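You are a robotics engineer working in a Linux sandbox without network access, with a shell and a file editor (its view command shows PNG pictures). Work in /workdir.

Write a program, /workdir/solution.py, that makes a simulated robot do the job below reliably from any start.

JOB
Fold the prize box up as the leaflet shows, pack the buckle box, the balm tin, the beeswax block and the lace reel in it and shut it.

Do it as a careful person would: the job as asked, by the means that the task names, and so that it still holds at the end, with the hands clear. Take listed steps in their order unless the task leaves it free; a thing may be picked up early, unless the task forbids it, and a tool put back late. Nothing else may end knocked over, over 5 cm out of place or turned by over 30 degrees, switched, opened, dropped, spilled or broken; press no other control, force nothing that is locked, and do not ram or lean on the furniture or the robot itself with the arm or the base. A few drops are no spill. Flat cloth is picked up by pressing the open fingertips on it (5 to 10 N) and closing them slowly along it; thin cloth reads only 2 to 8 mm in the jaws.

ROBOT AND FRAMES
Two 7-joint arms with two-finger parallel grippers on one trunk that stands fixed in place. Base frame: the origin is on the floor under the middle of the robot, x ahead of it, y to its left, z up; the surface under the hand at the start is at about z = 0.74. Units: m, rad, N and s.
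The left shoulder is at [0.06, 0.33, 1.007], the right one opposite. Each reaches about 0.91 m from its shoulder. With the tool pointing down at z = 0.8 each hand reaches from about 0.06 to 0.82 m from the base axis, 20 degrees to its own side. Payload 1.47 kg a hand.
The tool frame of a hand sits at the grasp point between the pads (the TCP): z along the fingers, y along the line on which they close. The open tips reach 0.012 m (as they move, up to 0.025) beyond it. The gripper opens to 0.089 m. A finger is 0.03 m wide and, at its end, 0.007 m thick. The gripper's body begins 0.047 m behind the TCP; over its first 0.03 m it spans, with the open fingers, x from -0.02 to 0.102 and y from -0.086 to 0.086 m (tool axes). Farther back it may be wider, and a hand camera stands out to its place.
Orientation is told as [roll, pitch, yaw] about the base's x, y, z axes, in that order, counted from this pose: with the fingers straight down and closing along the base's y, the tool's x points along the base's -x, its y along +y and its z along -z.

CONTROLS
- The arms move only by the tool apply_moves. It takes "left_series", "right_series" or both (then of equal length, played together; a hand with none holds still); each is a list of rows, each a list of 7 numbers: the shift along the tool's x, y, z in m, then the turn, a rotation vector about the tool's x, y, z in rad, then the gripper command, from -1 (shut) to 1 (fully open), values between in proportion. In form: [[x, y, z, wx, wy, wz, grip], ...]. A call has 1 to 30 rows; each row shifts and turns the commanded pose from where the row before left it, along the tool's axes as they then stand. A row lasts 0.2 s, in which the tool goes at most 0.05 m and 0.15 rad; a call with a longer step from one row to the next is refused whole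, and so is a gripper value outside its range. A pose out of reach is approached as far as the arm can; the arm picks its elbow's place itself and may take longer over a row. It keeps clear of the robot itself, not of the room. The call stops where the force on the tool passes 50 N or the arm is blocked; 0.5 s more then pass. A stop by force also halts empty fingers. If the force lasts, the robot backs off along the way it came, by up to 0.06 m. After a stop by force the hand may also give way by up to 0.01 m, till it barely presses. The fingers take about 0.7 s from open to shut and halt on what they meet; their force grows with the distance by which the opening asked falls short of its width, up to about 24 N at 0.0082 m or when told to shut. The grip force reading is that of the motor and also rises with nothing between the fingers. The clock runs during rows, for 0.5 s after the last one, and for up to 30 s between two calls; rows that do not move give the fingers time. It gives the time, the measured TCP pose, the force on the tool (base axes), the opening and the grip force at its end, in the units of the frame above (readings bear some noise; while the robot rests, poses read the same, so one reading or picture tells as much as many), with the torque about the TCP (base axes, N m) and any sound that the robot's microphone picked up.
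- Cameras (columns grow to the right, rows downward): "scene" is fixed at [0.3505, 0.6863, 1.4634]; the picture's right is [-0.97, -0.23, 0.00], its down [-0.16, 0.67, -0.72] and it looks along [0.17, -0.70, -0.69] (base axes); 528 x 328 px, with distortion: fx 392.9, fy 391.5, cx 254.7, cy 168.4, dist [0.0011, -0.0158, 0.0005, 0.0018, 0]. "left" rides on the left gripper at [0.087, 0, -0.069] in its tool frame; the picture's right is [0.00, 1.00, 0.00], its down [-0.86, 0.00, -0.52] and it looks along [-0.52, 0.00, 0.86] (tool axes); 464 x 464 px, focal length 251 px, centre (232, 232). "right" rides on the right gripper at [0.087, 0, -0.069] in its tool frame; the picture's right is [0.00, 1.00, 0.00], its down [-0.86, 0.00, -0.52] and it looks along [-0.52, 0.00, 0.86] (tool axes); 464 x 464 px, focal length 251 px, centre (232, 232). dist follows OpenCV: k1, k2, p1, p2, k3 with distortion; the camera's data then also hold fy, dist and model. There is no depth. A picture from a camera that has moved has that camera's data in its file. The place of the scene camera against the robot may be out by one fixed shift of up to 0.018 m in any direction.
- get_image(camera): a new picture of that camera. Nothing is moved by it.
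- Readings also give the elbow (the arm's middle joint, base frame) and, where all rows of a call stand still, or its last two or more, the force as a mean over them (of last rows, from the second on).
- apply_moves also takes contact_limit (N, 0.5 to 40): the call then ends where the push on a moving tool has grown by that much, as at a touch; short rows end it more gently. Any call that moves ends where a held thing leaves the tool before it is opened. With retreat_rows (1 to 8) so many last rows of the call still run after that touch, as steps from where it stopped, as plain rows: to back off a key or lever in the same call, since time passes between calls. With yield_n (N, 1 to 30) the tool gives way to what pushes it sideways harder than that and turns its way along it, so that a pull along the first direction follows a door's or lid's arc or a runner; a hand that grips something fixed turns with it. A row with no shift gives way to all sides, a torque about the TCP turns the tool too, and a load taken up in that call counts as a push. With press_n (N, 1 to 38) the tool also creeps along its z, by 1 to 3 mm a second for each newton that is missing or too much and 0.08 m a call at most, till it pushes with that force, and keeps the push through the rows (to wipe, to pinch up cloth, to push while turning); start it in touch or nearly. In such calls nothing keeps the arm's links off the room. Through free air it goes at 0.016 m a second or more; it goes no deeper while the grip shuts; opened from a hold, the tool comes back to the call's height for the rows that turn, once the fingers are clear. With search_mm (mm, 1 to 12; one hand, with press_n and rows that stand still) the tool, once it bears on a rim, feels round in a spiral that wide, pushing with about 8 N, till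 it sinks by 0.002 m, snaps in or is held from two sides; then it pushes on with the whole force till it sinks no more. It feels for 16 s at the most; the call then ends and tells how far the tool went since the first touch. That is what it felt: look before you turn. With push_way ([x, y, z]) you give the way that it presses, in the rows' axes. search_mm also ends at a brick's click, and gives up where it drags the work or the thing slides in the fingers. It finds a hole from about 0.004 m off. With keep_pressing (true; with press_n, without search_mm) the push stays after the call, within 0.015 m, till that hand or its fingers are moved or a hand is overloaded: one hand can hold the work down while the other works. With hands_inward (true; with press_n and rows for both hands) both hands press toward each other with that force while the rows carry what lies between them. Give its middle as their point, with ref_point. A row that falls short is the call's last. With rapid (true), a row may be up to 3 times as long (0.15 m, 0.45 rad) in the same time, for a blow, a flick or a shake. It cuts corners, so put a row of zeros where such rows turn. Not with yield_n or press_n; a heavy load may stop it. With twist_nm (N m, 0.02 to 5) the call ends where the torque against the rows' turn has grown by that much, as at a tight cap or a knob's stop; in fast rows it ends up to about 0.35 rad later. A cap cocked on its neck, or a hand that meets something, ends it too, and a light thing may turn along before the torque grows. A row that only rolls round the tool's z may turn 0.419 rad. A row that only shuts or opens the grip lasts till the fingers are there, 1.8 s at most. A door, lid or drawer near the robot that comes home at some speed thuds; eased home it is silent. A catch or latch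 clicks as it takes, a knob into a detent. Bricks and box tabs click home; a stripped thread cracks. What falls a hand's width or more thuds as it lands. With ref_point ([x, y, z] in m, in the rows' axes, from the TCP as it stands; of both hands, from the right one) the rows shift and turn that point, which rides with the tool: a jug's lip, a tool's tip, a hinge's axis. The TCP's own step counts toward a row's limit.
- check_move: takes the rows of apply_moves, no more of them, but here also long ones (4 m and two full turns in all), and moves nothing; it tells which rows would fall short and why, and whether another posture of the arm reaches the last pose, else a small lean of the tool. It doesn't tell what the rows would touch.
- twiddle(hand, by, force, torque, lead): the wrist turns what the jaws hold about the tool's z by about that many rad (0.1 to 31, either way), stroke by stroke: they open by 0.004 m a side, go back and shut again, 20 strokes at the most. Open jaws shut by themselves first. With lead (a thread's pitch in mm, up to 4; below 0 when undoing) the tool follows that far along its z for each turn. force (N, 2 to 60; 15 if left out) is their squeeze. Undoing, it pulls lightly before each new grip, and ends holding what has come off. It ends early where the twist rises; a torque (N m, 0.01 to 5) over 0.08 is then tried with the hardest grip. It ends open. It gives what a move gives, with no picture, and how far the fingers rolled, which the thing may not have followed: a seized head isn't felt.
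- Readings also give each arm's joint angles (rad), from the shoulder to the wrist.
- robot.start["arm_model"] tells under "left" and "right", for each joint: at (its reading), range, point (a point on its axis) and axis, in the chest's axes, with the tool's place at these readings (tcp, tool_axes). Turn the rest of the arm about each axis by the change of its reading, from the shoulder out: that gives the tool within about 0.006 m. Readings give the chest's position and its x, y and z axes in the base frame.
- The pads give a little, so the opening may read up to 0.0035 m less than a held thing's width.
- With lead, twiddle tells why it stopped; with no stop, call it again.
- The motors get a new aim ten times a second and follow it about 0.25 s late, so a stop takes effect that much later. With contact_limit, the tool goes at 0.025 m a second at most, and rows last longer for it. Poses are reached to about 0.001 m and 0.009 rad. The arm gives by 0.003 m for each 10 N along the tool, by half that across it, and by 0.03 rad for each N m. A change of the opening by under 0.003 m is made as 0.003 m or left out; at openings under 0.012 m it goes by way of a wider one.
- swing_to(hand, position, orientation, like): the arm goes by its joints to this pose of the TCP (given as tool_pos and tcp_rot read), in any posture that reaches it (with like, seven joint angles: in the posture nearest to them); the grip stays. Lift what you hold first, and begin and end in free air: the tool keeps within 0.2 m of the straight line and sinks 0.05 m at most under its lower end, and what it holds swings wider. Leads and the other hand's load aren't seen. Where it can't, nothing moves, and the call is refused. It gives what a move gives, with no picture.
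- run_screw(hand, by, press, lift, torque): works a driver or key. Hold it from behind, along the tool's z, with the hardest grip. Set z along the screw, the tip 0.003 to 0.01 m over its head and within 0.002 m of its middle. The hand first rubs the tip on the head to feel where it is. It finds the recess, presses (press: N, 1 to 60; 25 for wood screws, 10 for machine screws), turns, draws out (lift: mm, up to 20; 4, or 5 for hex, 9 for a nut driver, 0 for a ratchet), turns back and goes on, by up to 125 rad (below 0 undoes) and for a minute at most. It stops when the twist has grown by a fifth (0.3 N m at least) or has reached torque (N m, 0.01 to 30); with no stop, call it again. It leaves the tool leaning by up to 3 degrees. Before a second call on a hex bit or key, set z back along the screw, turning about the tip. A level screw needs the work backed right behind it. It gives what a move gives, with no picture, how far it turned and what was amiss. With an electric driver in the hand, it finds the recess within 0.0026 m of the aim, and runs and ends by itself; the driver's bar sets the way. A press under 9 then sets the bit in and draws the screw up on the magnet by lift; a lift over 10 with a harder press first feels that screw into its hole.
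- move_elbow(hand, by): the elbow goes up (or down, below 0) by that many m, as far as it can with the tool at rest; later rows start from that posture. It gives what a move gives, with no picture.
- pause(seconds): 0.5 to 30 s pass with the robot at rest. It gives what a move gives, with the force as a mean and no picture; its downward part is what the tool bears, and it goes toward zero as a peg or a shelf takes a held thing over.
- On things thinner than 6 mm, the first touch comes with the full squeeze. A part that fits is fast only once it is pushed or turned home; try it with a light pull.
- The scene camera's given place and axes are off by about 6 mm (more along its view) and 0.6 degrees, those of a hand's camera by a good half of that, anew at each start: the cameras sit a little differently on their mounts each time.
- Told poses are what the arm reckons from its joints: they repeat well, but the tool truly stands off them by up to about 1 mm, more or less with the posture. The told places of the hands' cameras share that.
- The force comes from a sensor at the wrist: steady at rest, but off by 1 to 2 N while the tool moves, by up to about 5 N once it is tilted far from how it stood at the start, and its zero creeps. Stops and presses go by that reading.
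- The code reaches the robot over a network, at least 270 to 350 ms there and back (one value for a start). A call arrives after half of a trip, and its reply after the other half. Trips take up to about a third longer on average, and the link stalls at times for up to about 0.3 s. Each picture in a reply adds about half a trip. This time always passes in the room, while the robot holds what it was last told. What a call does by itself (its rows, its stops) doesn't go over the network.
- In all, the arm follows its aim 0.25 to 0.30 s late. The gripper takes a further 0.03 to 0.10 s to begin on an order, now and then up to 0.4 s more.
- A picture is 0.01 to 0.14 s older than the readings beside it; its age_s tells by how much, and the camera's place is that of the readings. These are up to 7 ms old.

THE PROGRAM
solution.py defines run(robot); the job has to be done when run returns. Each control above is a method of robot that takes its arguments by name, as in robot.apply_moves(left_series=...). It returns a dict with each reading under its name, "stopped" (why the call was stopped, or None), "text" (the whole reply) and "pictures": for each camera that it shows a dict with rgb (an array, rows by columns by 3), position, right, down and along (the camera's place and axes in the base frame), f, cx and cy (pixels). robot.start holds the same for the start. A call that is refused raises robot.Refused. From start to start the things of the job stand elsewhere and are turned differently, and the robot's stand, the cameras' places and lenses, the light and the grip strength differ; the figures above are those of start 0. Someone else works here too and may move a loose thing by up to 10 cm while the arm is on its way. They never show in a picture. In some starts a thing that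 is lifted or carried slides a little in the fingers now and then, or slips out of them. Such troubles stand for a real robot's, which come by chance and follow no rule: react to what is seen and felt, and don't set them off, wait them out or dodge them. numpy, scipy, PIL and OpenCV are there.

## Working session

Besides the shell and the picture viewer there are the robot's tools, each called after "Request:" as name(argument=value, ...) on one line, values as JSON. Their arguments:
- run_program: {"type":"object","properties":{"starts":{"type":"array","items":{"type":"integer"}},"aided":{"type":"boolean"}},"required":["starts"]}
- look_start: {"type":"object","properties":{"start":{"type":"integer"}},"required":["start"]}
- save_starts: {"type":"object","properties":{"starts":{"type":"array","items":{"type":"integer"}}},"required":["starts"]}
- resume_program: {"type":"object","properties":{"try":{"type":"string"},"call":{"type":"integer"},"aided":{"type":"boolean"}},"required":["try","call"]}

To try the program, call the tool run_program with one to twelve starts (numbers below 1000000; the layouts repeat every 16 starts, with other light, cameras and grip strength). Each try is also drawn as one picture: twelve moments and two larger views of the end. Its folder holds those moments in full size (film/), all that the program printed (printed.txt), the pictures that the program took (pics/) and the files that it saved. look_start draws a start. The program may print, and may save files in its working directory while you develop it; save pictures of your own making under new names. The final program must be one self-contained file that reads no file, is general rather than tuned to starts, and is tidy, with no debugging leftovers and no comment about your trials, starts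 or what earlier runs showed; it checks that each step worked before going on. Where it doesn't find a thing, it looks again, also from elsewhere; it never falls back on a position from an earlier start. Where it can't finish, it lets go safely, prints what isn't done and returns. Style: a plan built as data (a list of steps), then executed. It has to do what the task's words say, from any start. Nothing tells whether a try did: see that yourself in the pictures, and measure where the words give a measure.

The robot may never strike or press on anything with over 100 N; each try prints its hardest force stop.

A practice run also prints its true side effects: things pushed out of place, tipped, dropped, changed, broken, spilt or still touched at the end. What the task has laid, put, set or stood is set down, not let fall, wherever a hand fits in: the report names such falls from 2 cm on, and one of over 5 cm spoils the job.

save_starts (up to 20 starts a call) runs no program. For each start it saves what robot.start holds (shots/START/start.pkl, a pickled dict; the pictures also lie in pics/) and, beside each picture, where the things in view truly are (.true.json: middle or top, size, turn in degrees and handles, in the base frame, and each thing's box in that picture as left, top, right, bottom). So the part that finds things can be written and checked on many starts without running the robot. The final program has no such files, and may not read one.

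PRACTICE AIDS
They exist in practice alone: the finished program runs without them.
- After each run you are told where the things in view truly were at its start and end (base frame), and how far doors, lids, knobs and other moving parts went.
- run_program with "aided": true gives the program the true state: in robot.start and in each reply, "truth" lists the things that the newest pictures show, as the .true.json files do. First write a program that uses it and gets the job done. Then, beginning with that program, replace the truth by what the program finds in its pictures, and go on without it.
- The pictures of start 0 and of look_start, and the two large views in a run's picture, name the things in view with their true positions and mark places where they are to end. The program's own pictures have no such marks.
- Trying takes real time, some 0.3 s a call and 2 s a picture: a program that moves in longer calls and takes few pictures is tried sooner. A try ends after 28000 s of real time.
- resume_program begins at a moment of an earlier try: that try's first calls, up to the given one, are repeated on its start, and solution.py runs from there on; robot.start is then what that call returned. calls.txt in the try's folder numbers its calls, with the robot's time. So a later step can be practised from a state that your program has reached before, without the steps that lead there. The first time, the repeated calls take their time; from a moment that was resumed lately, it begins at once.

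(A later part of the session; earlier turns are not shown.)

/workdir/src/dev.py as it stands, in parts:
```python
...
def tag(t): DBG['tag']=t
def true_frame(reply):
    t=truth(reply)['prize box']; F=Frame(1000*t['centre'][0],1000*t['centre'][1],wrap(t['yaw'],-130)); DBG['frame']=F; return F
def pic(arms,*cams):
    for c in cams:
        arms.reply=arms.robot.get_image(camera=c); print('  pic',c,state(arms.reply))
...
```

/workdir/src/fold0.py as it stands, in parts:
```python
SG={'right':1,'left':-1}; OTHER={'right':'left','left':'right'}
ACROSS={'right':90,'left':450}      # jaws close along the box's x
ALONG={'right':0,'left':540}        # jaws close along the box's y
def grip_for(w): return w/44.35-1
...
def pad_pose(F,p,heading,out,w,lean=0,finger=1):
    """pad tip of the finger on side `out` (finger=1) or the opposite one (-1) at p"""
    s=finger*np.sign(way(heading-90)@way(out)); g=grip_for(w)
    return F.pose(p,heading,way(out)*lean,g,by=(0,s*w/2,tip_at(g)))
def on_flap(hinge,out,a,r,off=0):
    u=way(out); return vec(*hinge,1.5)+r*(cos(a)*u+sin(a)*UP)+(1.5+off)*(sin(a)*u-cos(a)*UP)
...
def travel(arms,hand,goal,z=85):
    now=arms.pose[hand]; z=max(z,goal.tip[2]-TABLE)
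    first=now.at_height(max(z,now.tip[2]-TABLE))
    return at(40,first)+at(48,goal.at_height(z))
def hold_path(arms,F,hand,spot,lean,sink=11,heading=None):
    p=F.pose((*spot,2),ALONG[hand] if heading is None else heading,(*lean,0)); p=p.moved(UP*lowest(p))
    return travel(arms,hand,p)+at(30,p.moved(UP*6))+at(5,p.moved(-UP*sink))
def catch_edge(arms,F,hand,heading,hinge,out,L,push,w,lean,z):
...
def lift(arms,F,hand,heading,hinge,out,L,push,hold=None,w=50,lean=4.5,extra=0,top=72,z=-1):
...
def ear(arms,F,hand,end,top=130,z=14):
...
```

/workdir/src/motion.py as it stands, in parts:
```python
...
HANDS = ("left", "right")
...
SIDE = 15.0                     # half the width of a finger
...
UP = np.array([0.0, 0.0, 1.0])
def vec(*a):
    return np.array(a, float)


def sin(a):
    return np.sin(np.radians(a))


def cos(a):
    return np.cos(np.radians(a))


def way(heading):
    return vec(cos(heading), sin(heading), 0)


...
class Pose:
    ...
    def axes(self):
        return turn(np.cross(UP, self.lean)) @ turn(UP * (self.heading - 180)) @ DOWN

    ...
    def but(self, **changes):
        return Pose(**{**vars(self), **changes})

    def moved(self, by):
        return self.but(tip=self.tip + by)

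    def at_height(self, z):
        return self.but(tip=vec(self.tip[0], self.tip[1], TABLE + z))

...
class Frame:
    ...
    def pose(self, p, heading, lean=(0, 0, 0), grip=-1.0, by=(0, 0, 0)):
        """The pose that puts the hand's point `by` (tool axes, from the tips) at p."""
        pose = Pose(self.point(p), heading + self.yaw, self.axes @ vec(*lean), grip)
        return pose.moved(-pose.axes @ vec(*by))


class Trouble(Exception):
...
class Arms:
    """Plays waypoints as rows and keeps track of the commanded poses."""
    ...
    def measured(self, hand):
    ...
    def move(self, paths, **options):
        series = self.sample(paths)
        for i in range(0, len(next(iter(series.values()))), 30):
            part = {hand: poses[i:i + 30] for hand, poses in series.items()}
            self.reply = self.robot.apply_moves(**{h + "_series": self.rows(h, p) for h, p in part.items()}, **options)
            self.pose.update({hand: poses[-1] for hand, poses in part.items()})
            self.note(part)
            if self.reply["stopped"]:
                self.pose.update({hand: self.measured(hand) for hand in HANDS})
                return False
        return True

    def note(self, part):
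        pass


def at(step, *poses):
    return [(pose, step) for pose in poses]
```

```bash
cd /workdir; cat mont.py top.py rect.py; ls runs/019_start11 runs/019_start11/pics runs/017_start11/pics; cat runs/019_start11/printed.txt; echo; cat runs/017_start11/printed.txt
```

```text
import sys,cv2,numpy as np
def mont(files,cols,scale=1.0,out='v/m.png',rot=False,label=True):
    ims=[]
    for f in files:
        im=cv2.imread(f) if isinstance(f,str) else f
        if rot: im=im[::-1,::-1].copy()
        im=cv2.resize(im,None,fx=scale,fy=scale,interpolation=cv2.INTER_CUBIC)
        if label and isinstance(f,str): cv2.putText(im,f.split('/')[-1][:-4],(5,18),0,0.6,(0,255,0),2)
        ims.append(im)
    H=max(i.shape[0] for i in ims);W=max(i.shape[1] for i in ims)
    rows=(len(ims)+cols-1)//cols
    O=np.zeros((H*rows,W*cols,3),np.uint8)
    for k,i in enumerate(ims): O[(k//cols)*H:(k//cols)*H+i.shape[0],(k%cols)*W:(k%cols)*W+i.shape[1]]=i
    cv2.imwrite(out,O)
if __name__=='__main__':
    cols=int(sys.argv[1]); sc=float(sys.argv[2]); rot=sys.argv[3]=='r'
    mont(sys.argv[4:],cols,sc,rot=rot)
import pickle,numpy as np,cv2
def proj(cam,P):
    d=P-cam['position']; x=d@cam['right']; y=d@cam['down']; z=d@cam['along']
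    z=np.where(z<1e-3,1e-3,z)
    x=x/z;y=y/z
    if 'dist' in cam:
        k1,k2,p1,p2,k3=cam['dist']; r2=x*x+y*y; s=1+k1*r2+k2*r2*r2+k3*r2**3
        x,y=x*s+2*p1*x*y+p2*(r2+2*x*x), y*s+p1*(r2+2*y*y)+2*p2*x*y
    return np.stack([cam['f']*x+cam['cx'],cam.get('fy',cam['f'])*y+cam['cy']],-1)
def top(cam,res=0.003,z=0.742):
    xs=np.arange(1.1,0.1,-res); ys=np.arange(0.6,-0.7,-res)
    X,Y=np.meshgrid(xs,ys,indexing='ij'); P=np.stack([X,Y,0*X+z],-1)
    uv=proj(cam,P).astype(np.float32)
    return cv2.remap(cam['rgb'],uv[...,0],uv[...,1],cv2.INTER_LINEAR)
if __name__=='__main__':
  ims=[]
  for s in range(16):
    d=pickle.load(open(f'shots/{s}/start.pkl','rb'))
    im=top(d['pictures']['scene'],0.003); 
    for x in np.arange(0.2,1.1,0.2): cv2.line(im,(0,int((1.1-x)/0.003)),(10,int((1.1-x)/0.003)),(0,255,0))
    cv2.putText(im,str(s),(5,20),0,0.7,(0,255,0),2);ims.append(im)
  W=np.vstack([np.hstack(ims[i*4:i*4+4]) for i in range(4)])
  cv2.imwrite('v/all.png',W[...,::-1])
import json,cv2,numpy as np,sys
from top import proj
def load(f):
    c=json.load(open(f[:-4]+'.json'))
    c={k:(np.array(v) if isinstance(v,list) else v) for k,v in c.items()}
    c['rgb']=cv2.imread(f)[...,::-1].copy(); return c
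def rect(cam,c,yaw,z=0.743,res=0.00035,xr=(-.16,.16),yr=(-.2,.33),grid=True):
    xs=np.arange(xr[0],xr[1],res); ys=np.arange(yr[1],yr[0],-res)
    X,Y=np.meshgrid(xs,ys); ca,sa=np.cos(yaw),np.sin(yaw)
    P=np.stack([c[0]+ca*X-sa*Y,c[1]+sa*X+ca*Y,0*X+z],-1)
    uv=proj(cam,P).astype(np.float32)
    im=cv2.remap(cam['rgb'],uv[...,0],uv[...,1],cv2.INTER_CUBIC)
    if grid:
        for x in np.arange(-.16,.16,.01):
            for y in np.arange(-.2,.33,.01):
                p=(int(round((x-xr[0])/res)),int(round((yr[1]-y)/res)))
                big=abs(round(x*100))%5==0 and abs(round(y*100))%5==0
                cv2.circle(im,p,2 if big else 1,(255,0,0) if big else (0,0,255),-1)
                if big: cv2.putText(im,f'{x*1000:.0f},{y*1000:.0f}',(p[0]+3,p[1]-3),0,0.4,(0,90,0),1)
    return im
if __name__=='__main__':
    ims=[rect(load(f'runs/002_start0/pics/{n}_right.png'),(0.5335,-0.0995),np.radians(-129.2)) for n in('021','023')]
    cv2.imwrite('v/m.png',np.hstack(ims)[...,::-1])
runs/017_start11/pics:
064_left.json
064_left.png
080_right.json
080_right.png
087_right.json
087_right.png
092_right.json
092_right.png
098_right.json
098_right.png
103_right.json
103_right.png

runs/019_start11:
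calls.txt
film
film.png
log.pkl
pics
printed.txt
solution.py

runs/019_start11/pics:
064_left.json
064_left.png
083_right.json
083_right.png
089_right.json
089_right.png
097_right.json
097_right.png
101_right.json
101_right.png
approach t=115.1 L(1.5,42.8,8.9) e12.0/0.1 lF(-7.7,-4.9,22.1) R(-0.1,-158.1,-2.4) e0.6/0.3 w56 box(2,1,1) 0/0 RS=75 LS=75 RFE=63 LFE=65 RBE=69 LBE=67 
edge t=116.8 L(1.6,42.9,9.0) e13.1/0.9 lF(-1.0,-0.8,18.6) R(-0.5,-149.0,-1.8) e0.5/0.3 w56 box(2,1,1) 0/0 
edge t=118.1 L(1.6,42.9,9.0) e13.1/0.9 lF(-0.7,-0.4,18.1) R(-0.3,-147.9,-2.5) e2.7/0.4 w57 rF(-1.4,-5.6,0.9) box(2,1,1) 0/0 
   edge at -2.3 preload 3.2 z -3.0
edge(55, 22) t=123.4 lF(-0.3,0.8,17.7) R(-0.6,-86.8,90.7) e0.8/0.5 w56 rF(0.7,-1.6,-0.8) box(2,2,1) 0/0 RS=68 LS=69 RFE=74 LFE=75 FW=57 WT=10 IW=8 
slide t=126.3 lF(-0.3,0.8,17.8) R(-0.5,-103.8,75.9) e0.8/0.5 w14 rF(-0.4,-1.4,0.4) box(2,2,1) 0/0 RFE=76 LFE=77 FW=61 WT=6 IW=5 
pinch t=127.8 lF(-0.4,0.5,18.0) R(-0.6,-108.1,73.9) e0.9/0.3 rF(-0.7,1.6,0.0) box(2,2,2) 0/0 RFE=75 FW=58 WT=9 IW=9 
crease(44, 50) t=129.3 lF(-0.5,0.2,18.4) R(-0.7,-107.6,69.7) e1.5/0.2 rF(3.3,-1.6,4.6) box(2,2,1) 0/0 RFE=70 LFE=70 FW=49 WT=14 IW=29 
crease(40, 90) t=131.1 lF(0.1,0.7,17.4) R(-0.5,-98.8,64.3) e9.7/9.9 rF(-0.1,-5.4,8.3) box(2,2,1) 0/0 RFE=68 LFE=68 FW=46 IW=60 right hand out of reach, approached as far as the arm can: row 4 (row 4: the arm would meet the other arm; short by 0.004 m and 0.07 rad)
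open t=132.4 lF(-0.5,0.6,17.9) R(-0.4,-95.1,62.6) e21.7/5.6 w14 rF(-0.2,-1.6,2.3) box(2,2,1) 0/0 FW=48 WT=11 IW=58 right hand out of reach, approached as far as the arm can: row 2 (row 2: the arm would meet the other arm; short by 0.003 m and 0.0 rad)
rise t=134.5 lF(-0.7,0.2,18.4) R(-0.8,-82.6,80.2) e23.2/5.6 w33 rF(-1.5,-1.4,0.1) box(2,2,1) 0/0 RFE=74 LFE=75 FW=57 WT=6 IW=40 
shut t=136.2 lF(-0.3,0.9,17.5) R(-0.9,-87.1,74.6) e26.8/4.4 rF(5.9,-11.9,17.8) box(2,2,1) 0/0 RFE=72 LFE=73 FW=54 WT=10 IW=52 
in(64, 97) t=137.5 lF(-0.4,0.7,17.8) R(-0.7,-84.9,72.1) e25.0/5.0 rF(2.1,-6.9,10.2) box(2,2,1) 0/0 IW=57 
in(76, 92) t=139.4 lF(-0.3,1.0,17.7) R(-0.9,-73.0,75.5) e26.6/4.5 rF(2.0,-8.4,17.0) box(2,2,1) 0/0 RFE=78 LFE=78 FW=64 IW=52 
in(88, 84) t=141.1 lF(-0.4,1.1,17.5) R(-0.7,-60.3,77.6) e27.9/4.4 rF(7.4,-7.0,22.5) box(2,2,1) 0/0 RFE=83 LFE=84 FW=76 IW=46 
  pic right box(2,2,1) 0/0
in(89, 95) t=143.5 lF(-0.5,1.0,17.7) R(-1.2,-46.0,73.2) e28.6/4.7 rF(8.8,-2.7,26.8) box(2,2,1) 0/0 RFE=92 LFE=92 FW=84 IW=54 
in(89, 105) t=145.1 lF(-0.7,1.0,17.6) R(-1.0,-40.5,69.9) e29.4/5.0 rF(12.1,0.2,32.8) box(2,2,1) 0/0 RFE=99 LFE=98 FW=87 WT=12 IW=59 
in(89, 118) t=146.7 lF(-0.7,0.8,17.8) R(-1.1,-37.4,66.6) e32.1/5.4 rF(15.9,4.9,42.4) box(2,2,1) 0/0 RS=70 LS=71 RFE=104 LFE=103 FW=89 IW=62 
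in(89, 135) t=148.1 lF(-0.6,-0.3,0.8) R(-1.2,-35.5,70.9) e45.2/7.6 rF(1.3,0.2,10.4) box(2,2,1) 0/0 RFE=100 LFE=100 WT=9 IW=58 stops so far: 1, the hardest at 55 N | stopped in row 4 (right hand): the force on the tool passed its limit at 55 N (the readings are from after the stop); the commanded pose is now the measured one
  pic right box(2,2,1) 0/0
in(90, 155) t=151.7 lF(-0.5,0.2,0.8) R(-1.2,-28.0,67.1) e57.2/6.7 rF(1.2,-1.8,7.8) box(1,3,1) 0/0 RS=74 LS=74 RFE=106 LFE=106 FW=94 WT=12 stops so far: 2, the hardest at 55 N | stopped in row 11 (right hand): the force on the tool passed its limit at 54 N (the readings are from after the stop); the commanded pose is now the measured one
in(90, 168) t=154.6 R(-1.5,-23.5,65.7) e63.8/6.4 rF(0.4,0.4,8.1) box(1,3,1) 0/0 RS=76 LS=76 RFE=104 LFE=104 WT=10 IW=68 stops so far: 3, the hardest at 55 N | stopped in row 11 (right hand): the force on the tool passed its limit at 55 N (the readings are from after the stop); the commanded pose is now the measured one
in(90, 175) t=158.2 lF(-0.6,0.3,0.8) R(-1.6,-23.6,57.0) e58.5/5.0 rF(-0.5,-0.8,2.4) box(1,3,1) 0/0 RS=78 LS=78 RFE=92 LFE=92 FW=91 IW=82 stops so far: 4, the hardest at 56 N | stopped in row 14 (right hand): the force on the tool passed its limit at 56 N (the readings are from after the stop); the commanded pose is now the measured one
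in(90, 180) t=163.3 lF(-0.3,0.7,0.9) R(-1.4,-31.9,31.2) e34.4/2.1 rF(-0.5,0.5,2.9) box(2,-3,1) 0/0 RS=83 LS=83 RFE=90 LFE=90 FW=89 WT=17 IW=107 stops so far: 5, the hardest at 56 N | stopped in row 21 (right hand): the force on the tool passed its limit at 51 N (the readings are from after the stop); the commanded pose is now the measured one
in(90, 180) t=166.8 R(-0.2,-56.6,4.5) e0.8/0.1 box(2,-26,1) 0/0 RS=78 LS=78 RFE=78 LFE=78 FW=53 WT=9 IW=66 stops so far: 5, the hardest at 56 N
  pic right box(2,-26,1) 0/0 IW=63
let t=169.1 R(-0.4,-43.4,10.1) e1.1/0.1 box(2,-26,2) 0/0 stops so far: 5, the hardest at 56 N
out t=170.9 R(0.1,-43.1,89.2) e0.8/0.5 box(2,-26,1) 0/0 stops so far: 5, the hardest at 56 N
apart t=173.5 L(-59.5,59.5,129.4) e0.9/0.2 R(89.7,-50.4,129.0) e1.1/0.4 box(2,-26,2) 0/0 stops so far: 5, the hardest at 56 N
  pic right box(2,-26,2) 0/0

approach t=115.1 L(1.8,42.7,8.9) e12.0/0.5 lF(-7.0,-5.0,22.0) R(-0.2,-158.5,-1.7) e0.7/0.4 w56 box(1,1,1) 0/0 RS=75 LS=75 RFE=63 LFE=65 RBE=69 LBE=67 
edge t=116.8 L(1.9,42.7,9.0) e13.0/0.8 lF(-0.4,-0.4,18.4) R(0.1,-149.2,-1.6) e0.5/0.4 w56 rF(-0.0,-0.9,0.2) box(1,1,1) 0/0 
edge t=118.1 L(1.9,42.8,9.0) e13.0/0.8 lF(-0.4,-0.3,18.3) R(-0.1,-148.4,-2.6) e2.7/0.7 w57 rF(0.4,-5.9,0.8) box(1,1,1) 0/0 
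   edge at -1.9 preload 3.2 z -3.0
edge(14, 22) t=121.2 lF(0.3,1.4,17.6) R(0.7,-137.1,38.8) e2.9/0.6 w58 rF(0.5,-6.7,1.0) box(1,2,1) 0/0 FW=13 WT=12 IW=11 
edge(27, 35) t=123.7 lF(0.4,1.8,17.3) R(0.5,-115.4,63.0) e1.9/0.5 w57 rF(0.5,-4.2,1.2) box(1,2,1) 0/0 FW=24 WT=26 IW=14 
edge(38, 55) t=126.2 lF(0.2,1.5,17.7) R(-0.7,-82.5,76.9) e1.2/0.5 w57 rF(0.5,-3.6,2.1) box(1,2,1) 0/0 RS=72 LS=73 RFE=65 LFE=66 FW=38 WT=43 
slide t=127.4 lF(0.2,1.7,17.5) R(-1.6,-82.1,74.6) e2.0/0.5 w57 rF(-0.0,-3.1,2.2) box(1,2,1) 0/0 WT=45 
face(45, 65) t=128.6 lF(0.1,1.8,17.5) R(-1.1,-74.4,79.4) e1.4/0.3 w44 rF(-0.3,-2.6,1.4) box(1,2,1) 0/0 RS=70 LS=71 RFE=67 LFE=68 FW=43 WT=54 IW=12 
face(52, 80) t=130.1 lF(0.2,1.5,17.7) R(-1.2,-65.2,77.8) e1.9/0.2 w27 rF(-0.6,-2.5,2.4) box(1,2,1) 0/0 LS=70 RFE=71 LFE=71 FW=48 WT=70 
face(58, 95) t=131.6 lF(0.4,1.7,17.3) R(-1.5,-55.4,70.0) e2.7/0.2 w14 rF(1.8,-2.1,5.3) box(1,2,1) 0/0 LS=71 RFE=90 LFE=90 FW=62 WT=77 
face(61, 101) t=133.0 lF(0.3,1.6,17.5) R(-2.6,-55.0,65.7) e5.9/0.8 rF(-0.7,0.1,8.1) box(1,2,1) 0/0 RS=77 LS=77 RFE=94 LFE=94 FW=58 WT=87 
face(63, 105) t=134.3 lF(0.4,1.4,17.5) R(-2.6,-51.3,61.3) e5.4/0.7 rF(-1.5,-0.1,7.5) box(1,2,1) 0/0 RS=82 LS=82 RFE=100 LFE=100 FW=60 WT=92 
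  pic right box(1,2,1) 0/0
open t=139.6 lF(0.1,1.6,17.6) R(-1.1,-82.8,54.8) e2.2/0.4 w62 rF(-1.0,-0.2,3.0) box(1,2,1) 0/0 RS=84 LS=84 RFE=83 LFE=84 FW=47 WT=97 IW=9 
lean t=141.2 lF(0.1,1.9,17.0) R(-2.3,-80.9,47.0) e3.7/0.4 w62 rF(0.1,-0.1,4.3) box(1,2,1) 0/0 RFE=81 LFE=81 FW=44 
in(65, 104) t=142.8 lF(0.2,1.7,17.4) R(-2.4,-74.6,51.1) e3.7/0.5 w47 rF(-1.2,-4.9,6.4) box(1,2,1) 0/0 RFE=90 LFE=90 FW=49 WT=103 IW=5 
in(76, 96) t=144.5 lF(0.4,2.0,17.3) R(-2.3,-66.8,53.4) e5.4/0.8 w47 rF(1.2,-9.6,13.8) box(1,2,1) 0/0 RFE=97 LFE=97 FW=56 IW=1 
in(88, 89) t=146.2 lF(0.1,1.7,17.4) R(-2.0,-54.2,49.1) e3.1/0.4 w48 rF(-0.8,-2.9,5.9) box(1,2,1) 0/0 RS=86 LS=86 RFE=108 LFE=109 FW=86 WT=87 
  pic right box(1,2,1) 0/0
in(89, 101) t=148.9 lF(0.1,1.5,17.6) R(-1.9,-51.3,41.8) e4.1/0.6 w49 rF(1.1,0.3,7.1) box(1,2,1) 0/0 RS=91 LS=91 LFE=111 FW=90 WT=90 IW=5 
in(89, 115) t=150.9 lF(0.0,1.8,17.4) R(-2.0,-51.7,40.5) e9.5/0.9 w47 rF(7.6,-4.8,22.8) box(1,2,1) 0/0 LFE=109 WT=88 IW=12 
in(89, 135) t=153.2 lF(-0.1,1.6,17.4) R(-2.7,-50.2,36.9) e15.7/1.8 w39 rF(6.6,4.9,24.1) box(1,2,1) 0/0 RFE=105 LFE=106 WT=68 IW=47 
  pic right box(1,2,1) 0/0 IW=49
in(90, 155) t=155.3 lF(-0.6,1.0,18.0) R(-2.8,-57.0,24.9) e9.5/1.0 w30 rF(0.8,5.8,11.1) box(1,2,1) 0/0 RFE=90 LFE=90 FW=88 WT=95 
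in(90, 168) t=156.6 lF(-0.8,0.6,18.2) R(-2.9,-57.2,24.7) e13.9/1.0 w30 rF(3.2,11.7,13.6) box(1,2,1) 0/0 
in(90, 175) t=157.7 lF(-1.0,-0.1,18.4) R(-3.0,-57.5,24.8) e16.0/1.0 w30 rF(3.5,13.3,15.7) box(1,1,1) 0/0 WT=96 
in(90, 180) t=158.8 lF(-1.4,-0.8,19.0) R(-3.2,-58.0,24.8) e17.0/1.0 w30 rF(5.6,14.6,17.8) box(1,1,1) 0/0 IW=48 
  pic right box(1,1,1) 0/0
let t=162.3 lF(-1.3,-1.1,18.8) R(-4.3,-55.0,28.4) e21.8/1.6 w32 rF(-0.8,4.6,2.5) box(1,1,1) 0/0 IW=38 
out t=164.0 lF(-1.5,-1.6,19.1) R(-0.7,-70.9,90.2) e1.0/0.5 w30 box(1,-0,1) 0/0 RS=78 LS=78 RFE=77 LFE=77 FW=50 WT=60 IW=24 
apart t=166.5 L(-59.5,58.9,129.8) e1.3/0.3 R(88.7,-50.2,130.2) e1.3/0.5 box(-0,-1,2) 0/0 
  pic right box(-0,-1,2) 0/0
```

View /workdir/v/all.png

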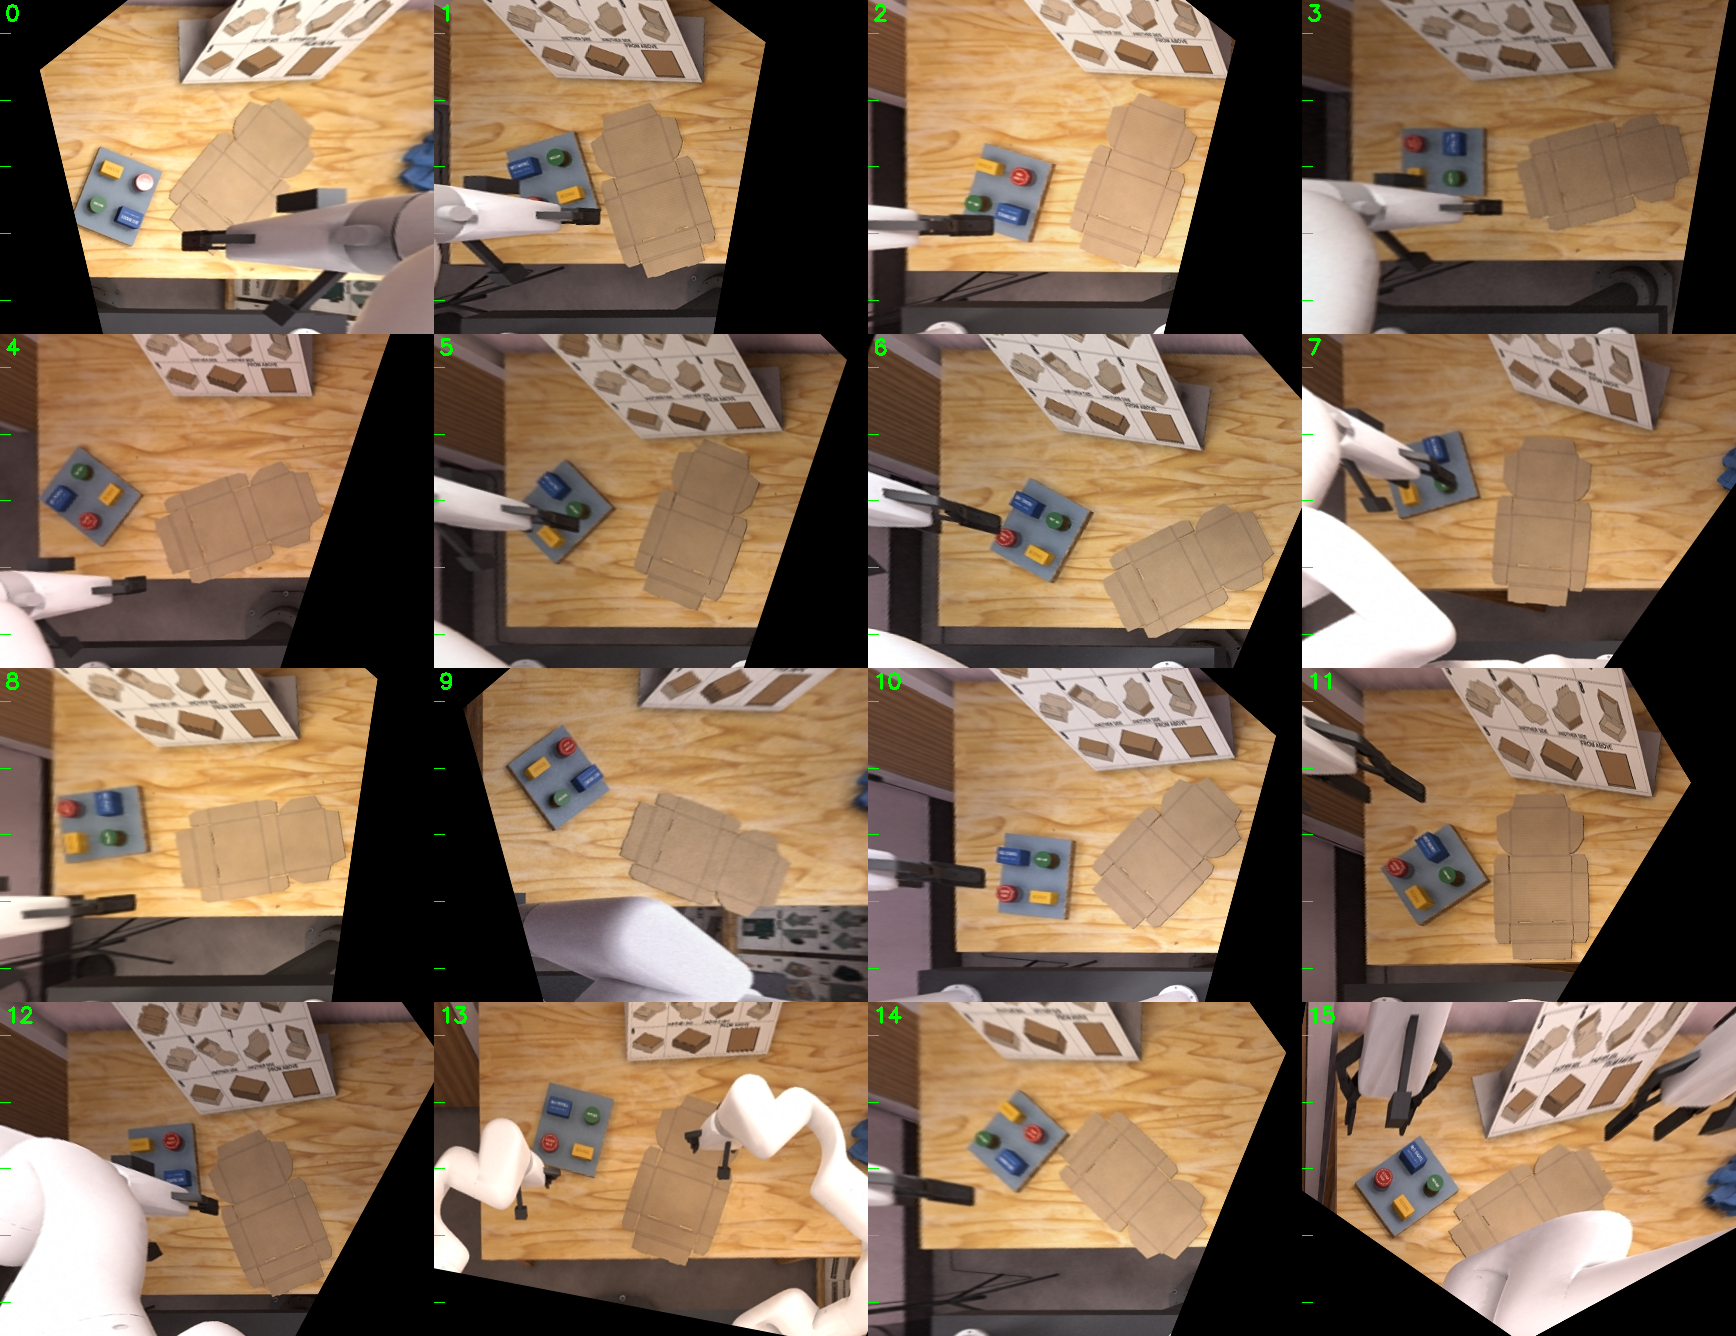

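```bash
cd /workdir; python3 - <<'E'
import re
s=open('src/motion.py').read()
s=s.replace('''                self.pose.update({hand: self.measured(hand) for hand in HANDS})
                return False
        return True
''','''                self.pose.update({hand: self.measured(hand) for hand in HANDS})
                if "contact_limit" not in options:
                    raise Trouble("a move was stopped: " + self.reply["stopped"])
                return False
            short = [hand for hand in part if hand + " hand out of reach" in self.reply["text"]]
            if short:
                self.pose.update({hand: self.measured(hand) for hand in short})
                raise Trouble("the " + short[0] + " hand did not reach its place")
        return True
''')
open('src/motion.py','w').write(s)
E
cat > src/fold1.py <<'E'
NOSE=[vec(x,y,z) for x in(-SIDE,SIDE) for y,z in((6.5,0),(-6.5,0),(13,-7),(-13,-7))]
def touch(F,p,normal,heading,lean):
    """shut fingers touching, at p, a face with this outward normal"""
    m=F.axes@normal; axes=F.pose((0,0,0),heading,lean).axes
    h=np.array([-(axes@c)@m for c in NOSE]); wt=np.exp((h-h.max())/0.7)
    return F.pose(p,heading,lean,by=wt@NOSE/wt.sum())
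def face(out,a): return sin(a)*way(out)-cos(a)*UP
def crease(arms,F,hand,heading,hinge,out,top,r=38,wait=1,start=45):
    C=lambda a,r=r,off=0:touch(F,on_flap(hinge,out,a,r,off),face(out,a),heading,way(out)*np.interp(a,[90,160],[22,8]))
    first=C(start,r,8)
    tag('crease0'); arms.move({hand:travel(arms,hand,first,62)+at(20,first)})
    tag('crease'); arms.move({hand:at(10,*[C(a) for a in np.linspace(start+10,top,10)])})
    arms.reply=arms.robot.pause(seconds=wait); arms.note({})
    tag('ease'); arms.move({hand:at(12,*[C(a) for a in np.linspace(top,80,7)[1:]])+at(20,C(70,r,6),C(70,r,6).at_height(70))})
def side(arms,F,hand,top):
    sg=SG[hand]; out=90-90*sg; hd=ACROSS[hand]; L=49
    hinge=lift(arms,F,hand,hd,(sg*91.5,0),out,L,11,((-sg*20,0),(-sg*22,0)))
    H=lambda a,r=36,w=50:pad_pose(F,on_flap(hinge,out,a,r),hd,out,w,np.interp(a,[72,110],[18,24]))
    tag('over'); arms.move({hand:at(5,H(76))+at(8,*[H(a,36,np.interp(a,[80,120],[50,26])) for a in (85,95,105,115)])+at(10,H(100,42,26),H(90,L+3,26),H(85,L+15,26))})
    arms.move({hand:at(10,arms.pose[hand].but(grip=-1))})
    crease(arms,F,hand,hd,hinge,out,top)
def drag(arms,F,by):
    p=F.pose((0,0,2),0)
    tag('drag'); arms.move({'right':travel(arms,'right',p)+at(30,p.moved(UP*6))+at(4,p.moved(-UP*3))+at(10,p.moved(-UP*3+by))+at(20,p.moved(UP*60+by))})
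E
cat > e8.py <<'E'
def run(robot):
    arms=Arms(robot); F=true_frame(robot.start)
    tag('turn'); arms.move({'right':at(45,F.pose((100,0,200),0)),'left':at(45,F.pose((-170,0,200),540))})
    drag(arms,F,vec(-48,0,0)); pic(arms,'right'); F=true_frame(arms.reply); print(F.origin,F.yaw)
    arms.move({'right':at(45,F.pose((150,0,120),90))})
    side(arms,F,'right',160)
    tag('apart'); arms.move({h:travel(arms,h,F.pose((SG[h]*130,0,90),hd)) for h,hd in(('right',0),('left',450))})
    side(arms,F,'left',166)
    ear(arms,F,'left',-1,155); ear(arms,F,'left',1,155)
    tag('apart'); arms.move({h:travel(arms,h,F.pose((SG[h]*130,0,90),ALONG[h])) for h in HANDS})
    tag('hold'); arms.move({'left':hold_path(arms,F,'left',(-40,0),(-18,0),6)})
    ear(arms,F,'right',1,155); ear(arms,F,'right',-1,155)
    tag('apart'); arms.move({'right':travel(arms,'right',F.pose((30,-150,100),0)),'left':travel(arms,'left',F.pose((-30,50,100),450))})
    pic(arms,'left','right')
E
cat src/motion.py src/dev.py src/fold0.py src/fold1.py e8.py > solution.py; python3 -c "import solution"
```

```text
(no output)
```

Request:
run_program(starts=[11], aided=true)

```text
start 11: the program crashed; ended at 81 s after 32 calls; force stops 1, the hardest at 77 N; side effects: prize box is still touched; prize box left front ear is still touched; picture: runs/020_start11/film.png
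truly, at the start (base frame, m): prize box middle [0.411, -0.125, 0.741], turned -90.0 degrees; buckle box middle [0.55, 0.165, 0.762], turned -147.0 degrees; prize box inside top [0.412, -0.125, 0.743], turned -90.0 degrees; balm tin middle [0.491, 0.258, 0.762], turned -147.0 degrees; beeswax block middle [0.406, 0.204, 0.761], turned -147.0 degrees; lace reel middle [0.466, 0.111, 0.762], turned -147.0 degrees; prize box back wall middle [0.512, -0.124, 0.741], turned to -0.0 degrees (shut 90.0, open 0.0); prize box left back ear middle [0.511, -0.008, 0.741], turned to 0.0 degrees (shut 90.0, open 0.0); prize box left side middle [0.41, -0.009, 0.741], turned to 0.0 degrees (shut 90.0, open 0.0); prize box lid middle [0.608, -0.124, 0.741], turned to 0.0 degrees (shut 90.0, open 0.0); prize box right back ear middle [0.512, -0.24, 0.741], turned to 0.0 degrees (shut 90.0, open 0.0); prize box right side middle [0.411, -0.241, 0.741], turned to 0.0 degrees (shut 90.0, open 0.0); prize box left lid wing middle [0.611, -0.018, 0.741], turned to 0.0 degrees (shut 90.0, open 0.0); prize box front wall middle [0.309, -0.125, 0.741], turned to -0.0 degrees (shut 90.0, open 0.0); prize box right lid wing middle [0.611, -0.23, 0.741], turned to 0.0 degrees (shut 90.0, open 0.0); small prize board middle [0.481, 0.18, 0.746], turned -147.0 degrees
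truly, at the end (base frame, m): prize box middle [0.377, -0.124, 0.742], turned -90.0 degrees; buckle box middle [0.55, 0.165, 0.762], turned -147.0 degrees; balm tin middle [0.491, 0.258, 0.762], turned -147.0 degrees; beeswax block middle [0.406, 0.204, 0.761], turned -147.0 degrees; lace reel middle [0.466, 0.111, 0.762], turned -147.0 degrees; prize box left front ear middle [0.278, -0.016, 0.763], turned to -25.8 degrees (shut 90.0, open 0.0); prize box right side middle [0.377, -0.219, 0.766], turned to 80.7 degrees (shut 90.0, open 0.0); prize box front wall middle [0.276, -0.124, 0.742], turned to 0.9 degrees (shut 90.0, open 0.0); prize box back wall middle [0.479, -0.124, 0.742], turned to -0.2 degrees (shut 90.0, open 0.0); prize box right front ear middle [0.276, -0.227, 0.764], turned to -15.7 degrees (shut 90.0, open 0.0); prize box right back ear middle [0.477, -0.227, 0.765], turned to -15.7 degrees (shut 90.0, open 0.0); prize box left side middle [0.378, -0.028, 0.766], turned to 80.4 degrees (shut 90.0, open 0.0); prize box wall top middle [0.248, -0.124, 0.742], turned to -0.0 degrees (shut 90.0, open 0.0); prize box inner wall middle [0.221, -0.124, 0.743], turned to -0.0 degrees (shut 90.0, open 0.0); prize box left back ear middle [0.474, -0.014, 0.763], turned to -32.6 degrees (shut 90.0, open 0.0); prize box lid middle [0.575, -0.124, 0.742], turned to 0.1 degrees (shut 90.0, open 0.0)
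truly, parts that move: prize box back wall turns from 90 (shut) to 0 (open) degrees: -0 at the start, -0.3 to 0.1 on the way, -0.2 at the end; prize box left back ear turns from 90 (shut) to 0 (open) degrees: 0 at the start, -68.8 to 0 on the way, -32.6 at the end; prize box left side turns from 90 (shut) to 0 (open) degrees: 0 at the start, 0 to 158.1 on the way, 80.4 at the end; prize box lid turns from 90 (shut) to 0 (open) degrees: 0 at the start, 0 to 0.1 on the way, 0.1 at the end; prize box right back ear turns from 90 (shut) to 0 (open) degrees: 0 at the start, -36 to 0.1 on the way, -15.7 at the end; prize box right side turns from 90 (shut) to 0 (open) degrees: 0 at the start, 0 to 149 on the way, 80.7 at the end; prize box left lid wing turns from 90 (shut) to 0 (open) degrees: 0 at the start, 0 to 0 on the way, 0 at the end; prize box front wall turns from 90 (shut) to 0 (open) degrees: -0 at the start, -0 to 0.9 on the way, 0.9 at the end
8.5) e11.9/0.2 rF(2.5,-12.7,36.8) box(-2,1,1) 0/0 
edge t=52.8 L(-116.6,1.1,0.2) e3.7/0.6 w52 lF(-6.7,-0.8,7.3) R(20.7,1.3,8.6) e13.5/1.0 rF(0.3,-2.6,29.3) box(-2,1,1) 0/0 
edge t=53.9 L(-116.3,1.2,-0.0) e5.3/0.8 w52 lF(-8.9,-0.7,8.2) R(20.7,1.3,8.6) e13.5/1.0 rF(0.6,-2.6,29.4) box(-2,1,1) 0/0 
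edge t=55.0 L(-116.2,1.1,-0.2) e6.2/1.1 w52 lF(-10.1,-2.6,9.4) R(20.7,1.3,8.6) e13.5/1.0 rF(0.4,-2.5,29.0) box(-2,1,1) 0/0 
   edge at 2.0 preload 7.2 z -1.0
fold20 t=56.7 L(-115.1,1.3,9.6) e8.4/0.8 w52 lF(-9.4,1.3,-1.5) rF(0.9,-3.0,29.6) box(-2,1,1) 0/0 LS=11 
fold50 t=58.8 L(-104.2,1.4,33.4) e7.7/1.3 w53 lF(-12.1,-0.9,4.5) rF(1.0,-2.5,29.4) box(-2,1,1) 0/0 LS=39 
fold72 t=60.7 L(-88.4,1.5,50.9) e4.6/0.8 w52 lF(-7.6,-0.9,7.3) rF(1.1,-2.4,29.3) box(-2,1,1) 0/0 LS=65 
over t=64.0 L(-87.8,0.1,69.5) e0.6/0.4 w26 rF(1.1,-2.6,29.1) box(-2,1,1) 0/0 LS=53 
over t=65.3 L(-88.5,-0.1,68.8) e1.0/0.1 rF(1.0,-2.5,29.5) box(-2,1,1) 0/0 
crease0 t=67.4 L(-136.4,0.3,9.6) e0.8/0.1 rF(0.8,-2.5,29.5) box(-2,1,1) 0/0 
crease t=70.7 L(-67.6,1.6,19.6) e10.1/0.4 lF(-16.8,-6.2,20.7) rF(2.5,-1.5,28.3) box(-1,2,1) 0/0 LS=146 LFE=-24 LBE=-24 
crease t=72.6 lF(-8.9,-1.8,8.5) rF(2.8,-1.9,29.2) box(-1,2,1) 0/0 LS=158 LFE=-69 LBE=-69 
ease t=75.8 L(-122.5,-0.2,68.9) e1.1/0.4 rF(2.6,-2.1,29.2) box(-1,2,1) 0/0 LS=84 LFE=-33 LBE=-33 
ear0 t=80.4 L(-125.9,-107.8,42.0) e28.3/0.8 lF(0.3,1.8,3.1) rF(-0.5,-3.3,6.8) box(0,2,2) 0/0 LS=80 LFE=-26 stops so far: 1, the hardest at 77 N | stopped in row 18 (left hand): the force on the tool passed its limit at 77 N (the readings are from after the stop); the commanded pose is now the measured one
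Traceback (most recent call last):
  File "solution.py", line 323, in run
    ear(arms,F,'left',-1,155); ear(arms,F,'left',1,155)
    ~~~^^^^^^^^^^^^^^^^^^^^^^
  File "solution.py", line 287, in ear
    tag('ear0'); arms.move({hand:travel(arms,hand,G(0,20),70)+at(25,G(0,20))})
                 ~~~~~~~~~^^^^^^^^^^^^^^^^^^^^^^^^^^^^^^^^^^^^^^^^^^^^^^^^^^^^
  File "solution.py", line 147, in move
    raise Trouble("a move was stopped: " + self.reply["stopped"])
<run_path>.Trouble: a move was stopped: stopped in row 18 (left hand): the force on the tool passed its limit at 77 N (the readings are from after the stop); the commanded pose is now the measured one
```

```bash
cd /workdir; cat >> src/fold1.py <<'E'
def d_(a): return vec(0,-cos(a),sin(a))
def n_(a): return vec(0,-sin(a),-cos(a))
def chain(y0,f,wt,iw,r): return vec(0,y0,1.5)+49*d_(f)+6.7*d_(f+wt)+r*d_(f+wt+iw)
def front_crease(arms,F,hand):
    hd=ALONG[hand]; out=270; L=102.5
    P=lambda p,w,ln,f=1:pad_pose(F,p,hd,out,w,ln,f)
    start=P(vec(0,-76.5-L-7,-3),56,9)
    tag('approach'); arms.move({hand:travel(arms,hand,start)+at(30,start.moved(UP*7))+at(3,start),OTHER[hand]:hold_path(arms,F,OTHER[hand],(0,48),(0,31),14,ACROSS[OTHER[hand]])})
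    hinge,pre=catch_edge(arms,F,hand,hd,(0,-76.5),out,L,7,56,9,-3)
    y0=hinge[1]+1
    skin=lambda f,wt,iw,r:chain(y0,f,wt,iw,r)+1.5*n_(f+wt+iw)
    tag('lift'); arms.move({hand:at(6,*[P(skin(f,t/2,t/2,46.8)-UP*3-d_(f)*3,56,np.interp(f,[10,55],[9,13])) for f,t in ((3,6),(8,14),(14,20),(25,22),(40,22),(55,22))])})
    tag('slide'); arms.move({hand:at(5,P(skin(57,10,10,27),56,13))+at(4,P(skin(57,10,10,27),30,13),P(skin(57,10,10,27),14,13))})
    def pinch(f,wt,iw,r=27,grip=-1): return F.pose(chain(y0,f,wt,iw,r),hd,way(out)*(90-f-wt-iw),grip)
    tag('pinch'); arms.move({hand:at(2,pinch(57,10,10))})
    for ft in (((45,12,25),(32,14,48)),((20,15,72),(12,15,93))):
        tag(f'crease{ft[-1]}'); arms.move({hand:at(10,*[pinch(*k) for k in ft])})
    arms.reply=arms.robot.pause(seconds=2); arms.note({})
    tag('ease'); arms.move({hand:at(10,pinch(20,10,70),pinch(27,5,55))+at(10,pinch(27,5,55,grip=grip_for(24)))+at(15,pinch(27,5,55,62,grip_for(24)))})
    tag('shut'); arms.move({hand:at(10,arms.pose[hand].but(grip=-1))})
    return y0
def roll(arms,F,hand,y0,ks=None):
    hd=ALONG[hand]
    def press(f,wt,iw,more=0,r=35):
        a=f+wt+iw
        return touch(F,chain(y0,f,wt,iw,r)+(1.5-more)*n_(a),n_(a),hd,way(270)*np.interp(a,[100,180,220,270],[22,0,-10,-18]))
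    first=press(20,3,50,-10)
    tag('behind'); arms.move({hand:at(20,first.but(tip=vec(*first.tip[:2],arms.pose[hand].tip[2])),first)})
    for k in ks or ((35,4,52),(55,5,55),(72,7,62),(82,8,75),(86,10,90),(88,12,105),(89,15,120),(90,25,125),(90,50,110),(90,75,98),(90,90,90),(90,90,90,3)):
        tag(f'in{k}'); arms.move({hand:at(5,press(*k))})
        if k[2] in(105,110): pic(arms,'right')
    pic(arms,'right')
    tag('let'); arms.move({hand:at(5,arms.pose[hand].moved(F.axes@vec(0,14,6)))})
    tag('out'); arms.move({hand:at(20,arms.pose[hand].at_height(90).but(lean=vec(0,0,0)))})
E
cat > e9.py <<'E'
def run(robot):
    arms=Arms(robot); F=true_frame(robot.start)
    y0=front_crease(arms,F,'right')
    roll(arms,F,'right',y0)
    tag('apart'); arms.move({'right':travel(arms,'right',F.pose((90,-50,130),0)),'left':travel(arms,'left',F.pose((-60,60,130),450))})
    pic(arms,'right')
E
cat src/motion.py src/dev.py src/fold0.py src/fold1.py e9.py > solution.py; python3 -c "import solution"
```

```text
(no output)
```

Request:
resume_program(try="runs/016_start11", call=45, aided=true)

```text
start 11: the program crashed; ended at 157 s after 21 calls; force stops 1, the hardest at 59 N; side effects: prize box is still touched; prize box inner is still touched; picture: runs/021_start11/film.png
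truly, at the start (base frame, m): prize box middle [0.411, -0.125, 0.741], turned -90.0 degrees; buckle box middle [0.55, 0.165, 0.762], turned -147.0 degrees; prize box inside top [0.412, -0.125, 0.743], turned -90.0 degrees; balm tin middle [0.491, 0.258, 0.762], turned -147.0 degrees; beeswax block middle [0.406, 0.204, 0.761], turned -147.0 degrees; lace reel middle [0.466, 0.111, 0.762], turned -147.0 degrees; prize box back wall middle [0.512, -0.124, 0.741], turned to -0.0 degrees (shut 90.0, open 0.0); prize box left back ear middle [0.511, -0.008, 0.741], turned to 0.0 degrees (shut 90.0, open 0.0); prize box left side middle [0.41, -0.009, 0.741], turned to 0.0 degrees (shut 90.0, open 0.0); prize box lid middle [0.608, -0.124, 0.741], turned to 0.0 degrees (shut 90.0, open 0.0); prize box right back ear middle [0.512, -0.24, 0.741], turned to 0.0 degrees (shut 90.0, open 0.0); prize box right side middle [0.411, -0.241, 0.741], turned to 0.0 degrees (shut 90.0, open 0.0); prize box left lid wing middle [0.611, -0.018, 0.741], turned to 0.0 degrees (shut 90.0, open 0.0); prize box front wall middle [0.309, -0.125, 0.741], turned to -0.0 degrees (shut 90.0, open 0.0); prize box right lid wing middle [0.611, -0.23, 0.741], turned to 0.0 degrees (shut 90.0, open 0.0); small prize board middle [0.481, 0.18, 0.746], turned -147.0 degrees
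truly, at the end (base frame, m): prize box middle [0.373, -0.128, 0.741], turned -90.0 degrees; buckle box middle [0.55, 0.165, 0.762], turned -147.0 degrees; prize box inside top [0.375, -0.128, 0.743], turned -90.0 degrees; balm tin middle [0.491, 0.258, 0.762], turned -147.0 degrees; beeswax block middle [0.406, 0.204, 0.761], turned -147.0 degrees; prize box inner wall middle [0.326, -0.128, 0.796], turned to 79.3 degrees (shut 90.0, open 0.0); prize box back wall middle [0.475, -0.128, 0.741], turned to 0.0 degrees (shut 90.0, open 0.0); prize box wall top middle [0.301, -0.128, 0.794], turned to 10.4 degrees (shut 90.0, open 0.0); prize box front wall middle [0.298, -0.128, 0.766], turned to 93.7 degrees (shut 90.0, open 0.0); prize box right back ear middle [0.456, -0.198, 0.77], turned to 69.3 degrees (shut 90.0, open 0.0); prize box left back ear middle [0.457, -0.056, 0.77], turned to 67.3 degrees (shut 90.0, open 0.0); prize box left front ear middle [0.309, -0.059, 0.771], turned to 108.8 degrees (shut 90.0, open 0.0); prize box right front ear middle [0.311, -0.197, 0.771], turned to 110.8 degrees (shut 90.0, open 0.0); prize box left side middle [0.373, -0.031, 0.766], turned to 78.9 degrees (shut 90.0, open 0.0); prize box right side middle [0.373, -0.224, 0.766], turned to 79.6 degrees (shut 90.0, open 0.0); prize box lid middle [0.571, -0.127, 0.742], turned to -0.0 degrees (shut 90.0, open 0.0)
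truly, parts that move: prize box back wall turns from 90 (shut) to 0 (open) degrees: -0 at the start, -0 to 0.4 on the way, 0 at the end; prize box left back ear turns from 90 (shut) to 0 (open) degrees: 0 at the start, 0 to 67.5 on the way, 67.3 at the end; prize box left side turns from 90 (shut) to 0 (open) degrees: 0 at the start, 0 to 79.3 on the way, 78.9 at the end; prize box lid turns from 90 (shut) to 0 (open) degrees: 0 at the start, 0 to 0 on the way, -0 at the end; prize box right back ear turns from 90 (shut) to 0 (open) degrees: 0 at the start, 0 to 69.5 on the way, 69.3 at the end; prize box right side turns from 90 (shut) to 0 (open) degrees: 0 at the start, 0 to 79.6 on the way, 79.6 at the end; prize box left lid wing turns from 90 (shut) to 0 (open) degrees: 0 at the start, 0 to 0 on the way, 0 at the end; prize box front wall turns from 90 (shut) to 0 (open) degrees: -0 at the start, -0 to 96.5 on the way, 93.7 at the end
 93) t=131.1 lF(-0.0,-0.3,20.9) R(-0.3,-114.9,39.5) e2.0/0.5 rF(2.1,-3.0,4.1) box(2,2,1) 0/0 FW=15 WT=13 IW=92 
crease(12, 15, 93) t=133.9 lF(-0.1,-0.2,20.6) rF(1.3,-2.7,3.4) box(2,2,1) 0/0 
ease t=136.9 lF(-0.2,-0.1,20.9) R(-0.9,-126.6,89.4) e1.3/0.4 w24 box(2,2,1) 0/0 FW=28 WT=3 IW=51 
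shut t=138.4 lF(-0.2,0.0,20.8) R(-0.5,-125.7,89.4) e0.6/0.5 box(2,2,1) 0/0 
behind t=140.9 lF(-0.2,0.0,20.8) R(-0.4,-155.6,39.1) e0.8/0.3 box(2,2,1) 0/0 
in(35, 4, 52) t=143.2 lF(-0.1,0.0,20.7) R(-0.9,-129.0,57.3) e1.0/0.2 box(2,2,1) 0/0 FW=36 
in(55, 5, 55) t=145.7 lF(-0.1,-0.1,20.8) R(-0.5,-99.0,73.9) e0.7/0.5 rF(-0.1,-1.1,-0.3) box(2,2,1) 0/0 RFE=70 LFE=70 FW=50 WT=6 IW=63 
in(72, 7, 62) t=148.0 lF(-0.1,0.0,20.8) R(-0.8,-69.6,77.0) e0.9/0.5 rF(0.2,-1.5,0.6) box(2,2,1) 0/0 RFE=76 LFE=77 FW=61 WT=8 IW=75 
in(82, 8, 75) t=149.9 lF(0.0,0.1,20.4) R(-1.1,-51.0,70.2) e3.9/0.4 rF(1.4,-0.8,6.0) box(2,2,1) 0/0 RFE=94 LFE=94 FW=74 IW=79 
in(86, 10, 90) t=151.9 lF(-0.2,-0.2,20.8) R(-1.3,-32.9,60.7) e7.2/0.6 rF(2.5,2.7,9.6) box(2,2,1) 0/0 RS=73 LS=73 RFE=120 LFE=120 FW=91 
in(88, 12, 105) t=153.4 lF(-0.3,0.3,20.4) R(-1.7,-27.4,55.7) e14.9/0.7 rF(7.4,1.3,24.4) box(2,2,1) 0/0 RS=78 LS=78 RFE=130 LFE=130 FW=96 WT=10 IW=77 
  pic right box(2,2,1) 0/0
in(89, 15, 120) t=155.5 lF(-0.1,0.3,20.5) R(-1.6,-27.4,54.4) e25.3/1.1 rF(12.8,0.6,44.9) box(2,2,1) 0/0 WT=13 IW=76 
in(90, 25, 125) t=156.8 lF(-1.3,-0.5,1.8) R(-1.1,-26.0,56.8) e39.1/3.4 rF(0.6,-1.8,4.9) box(2,2,1) 0/0 RS=80 RFE=111 LFE=109 FW=94 WT=10 IW=79 stops so far: 1, the hardest at 59 N | stopped in row 2 (right hand): the force on the tool passed its limit at 59 N (the readings are from after the stop); the commanded pose is now the measured one
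Traceback (most recent call last):
  File "solution.py", line 352, in run
    roll(arms,F,'right',y0)
    ~~~~^^^^^^^^^^^^^^^^^^^
  File "solution.py", line 344, in roll
    tag(f'in{k}'); arms.move({hand:at(5,press(*k))})
                   ~~~~~~~~~^^^^^^^^^^^^^^^^^^^^^^^^
  File "solution.py", line 147, in move
    raise Trouble("a move was stopped: " + self.reply["stopped"])
<run_path>.Trouble: a move was stopped: stopped in row 2 (right hand): the force on the tool passed its limit at 59 N (the readings are from after the stop); the commanded pose is now the measured one
```

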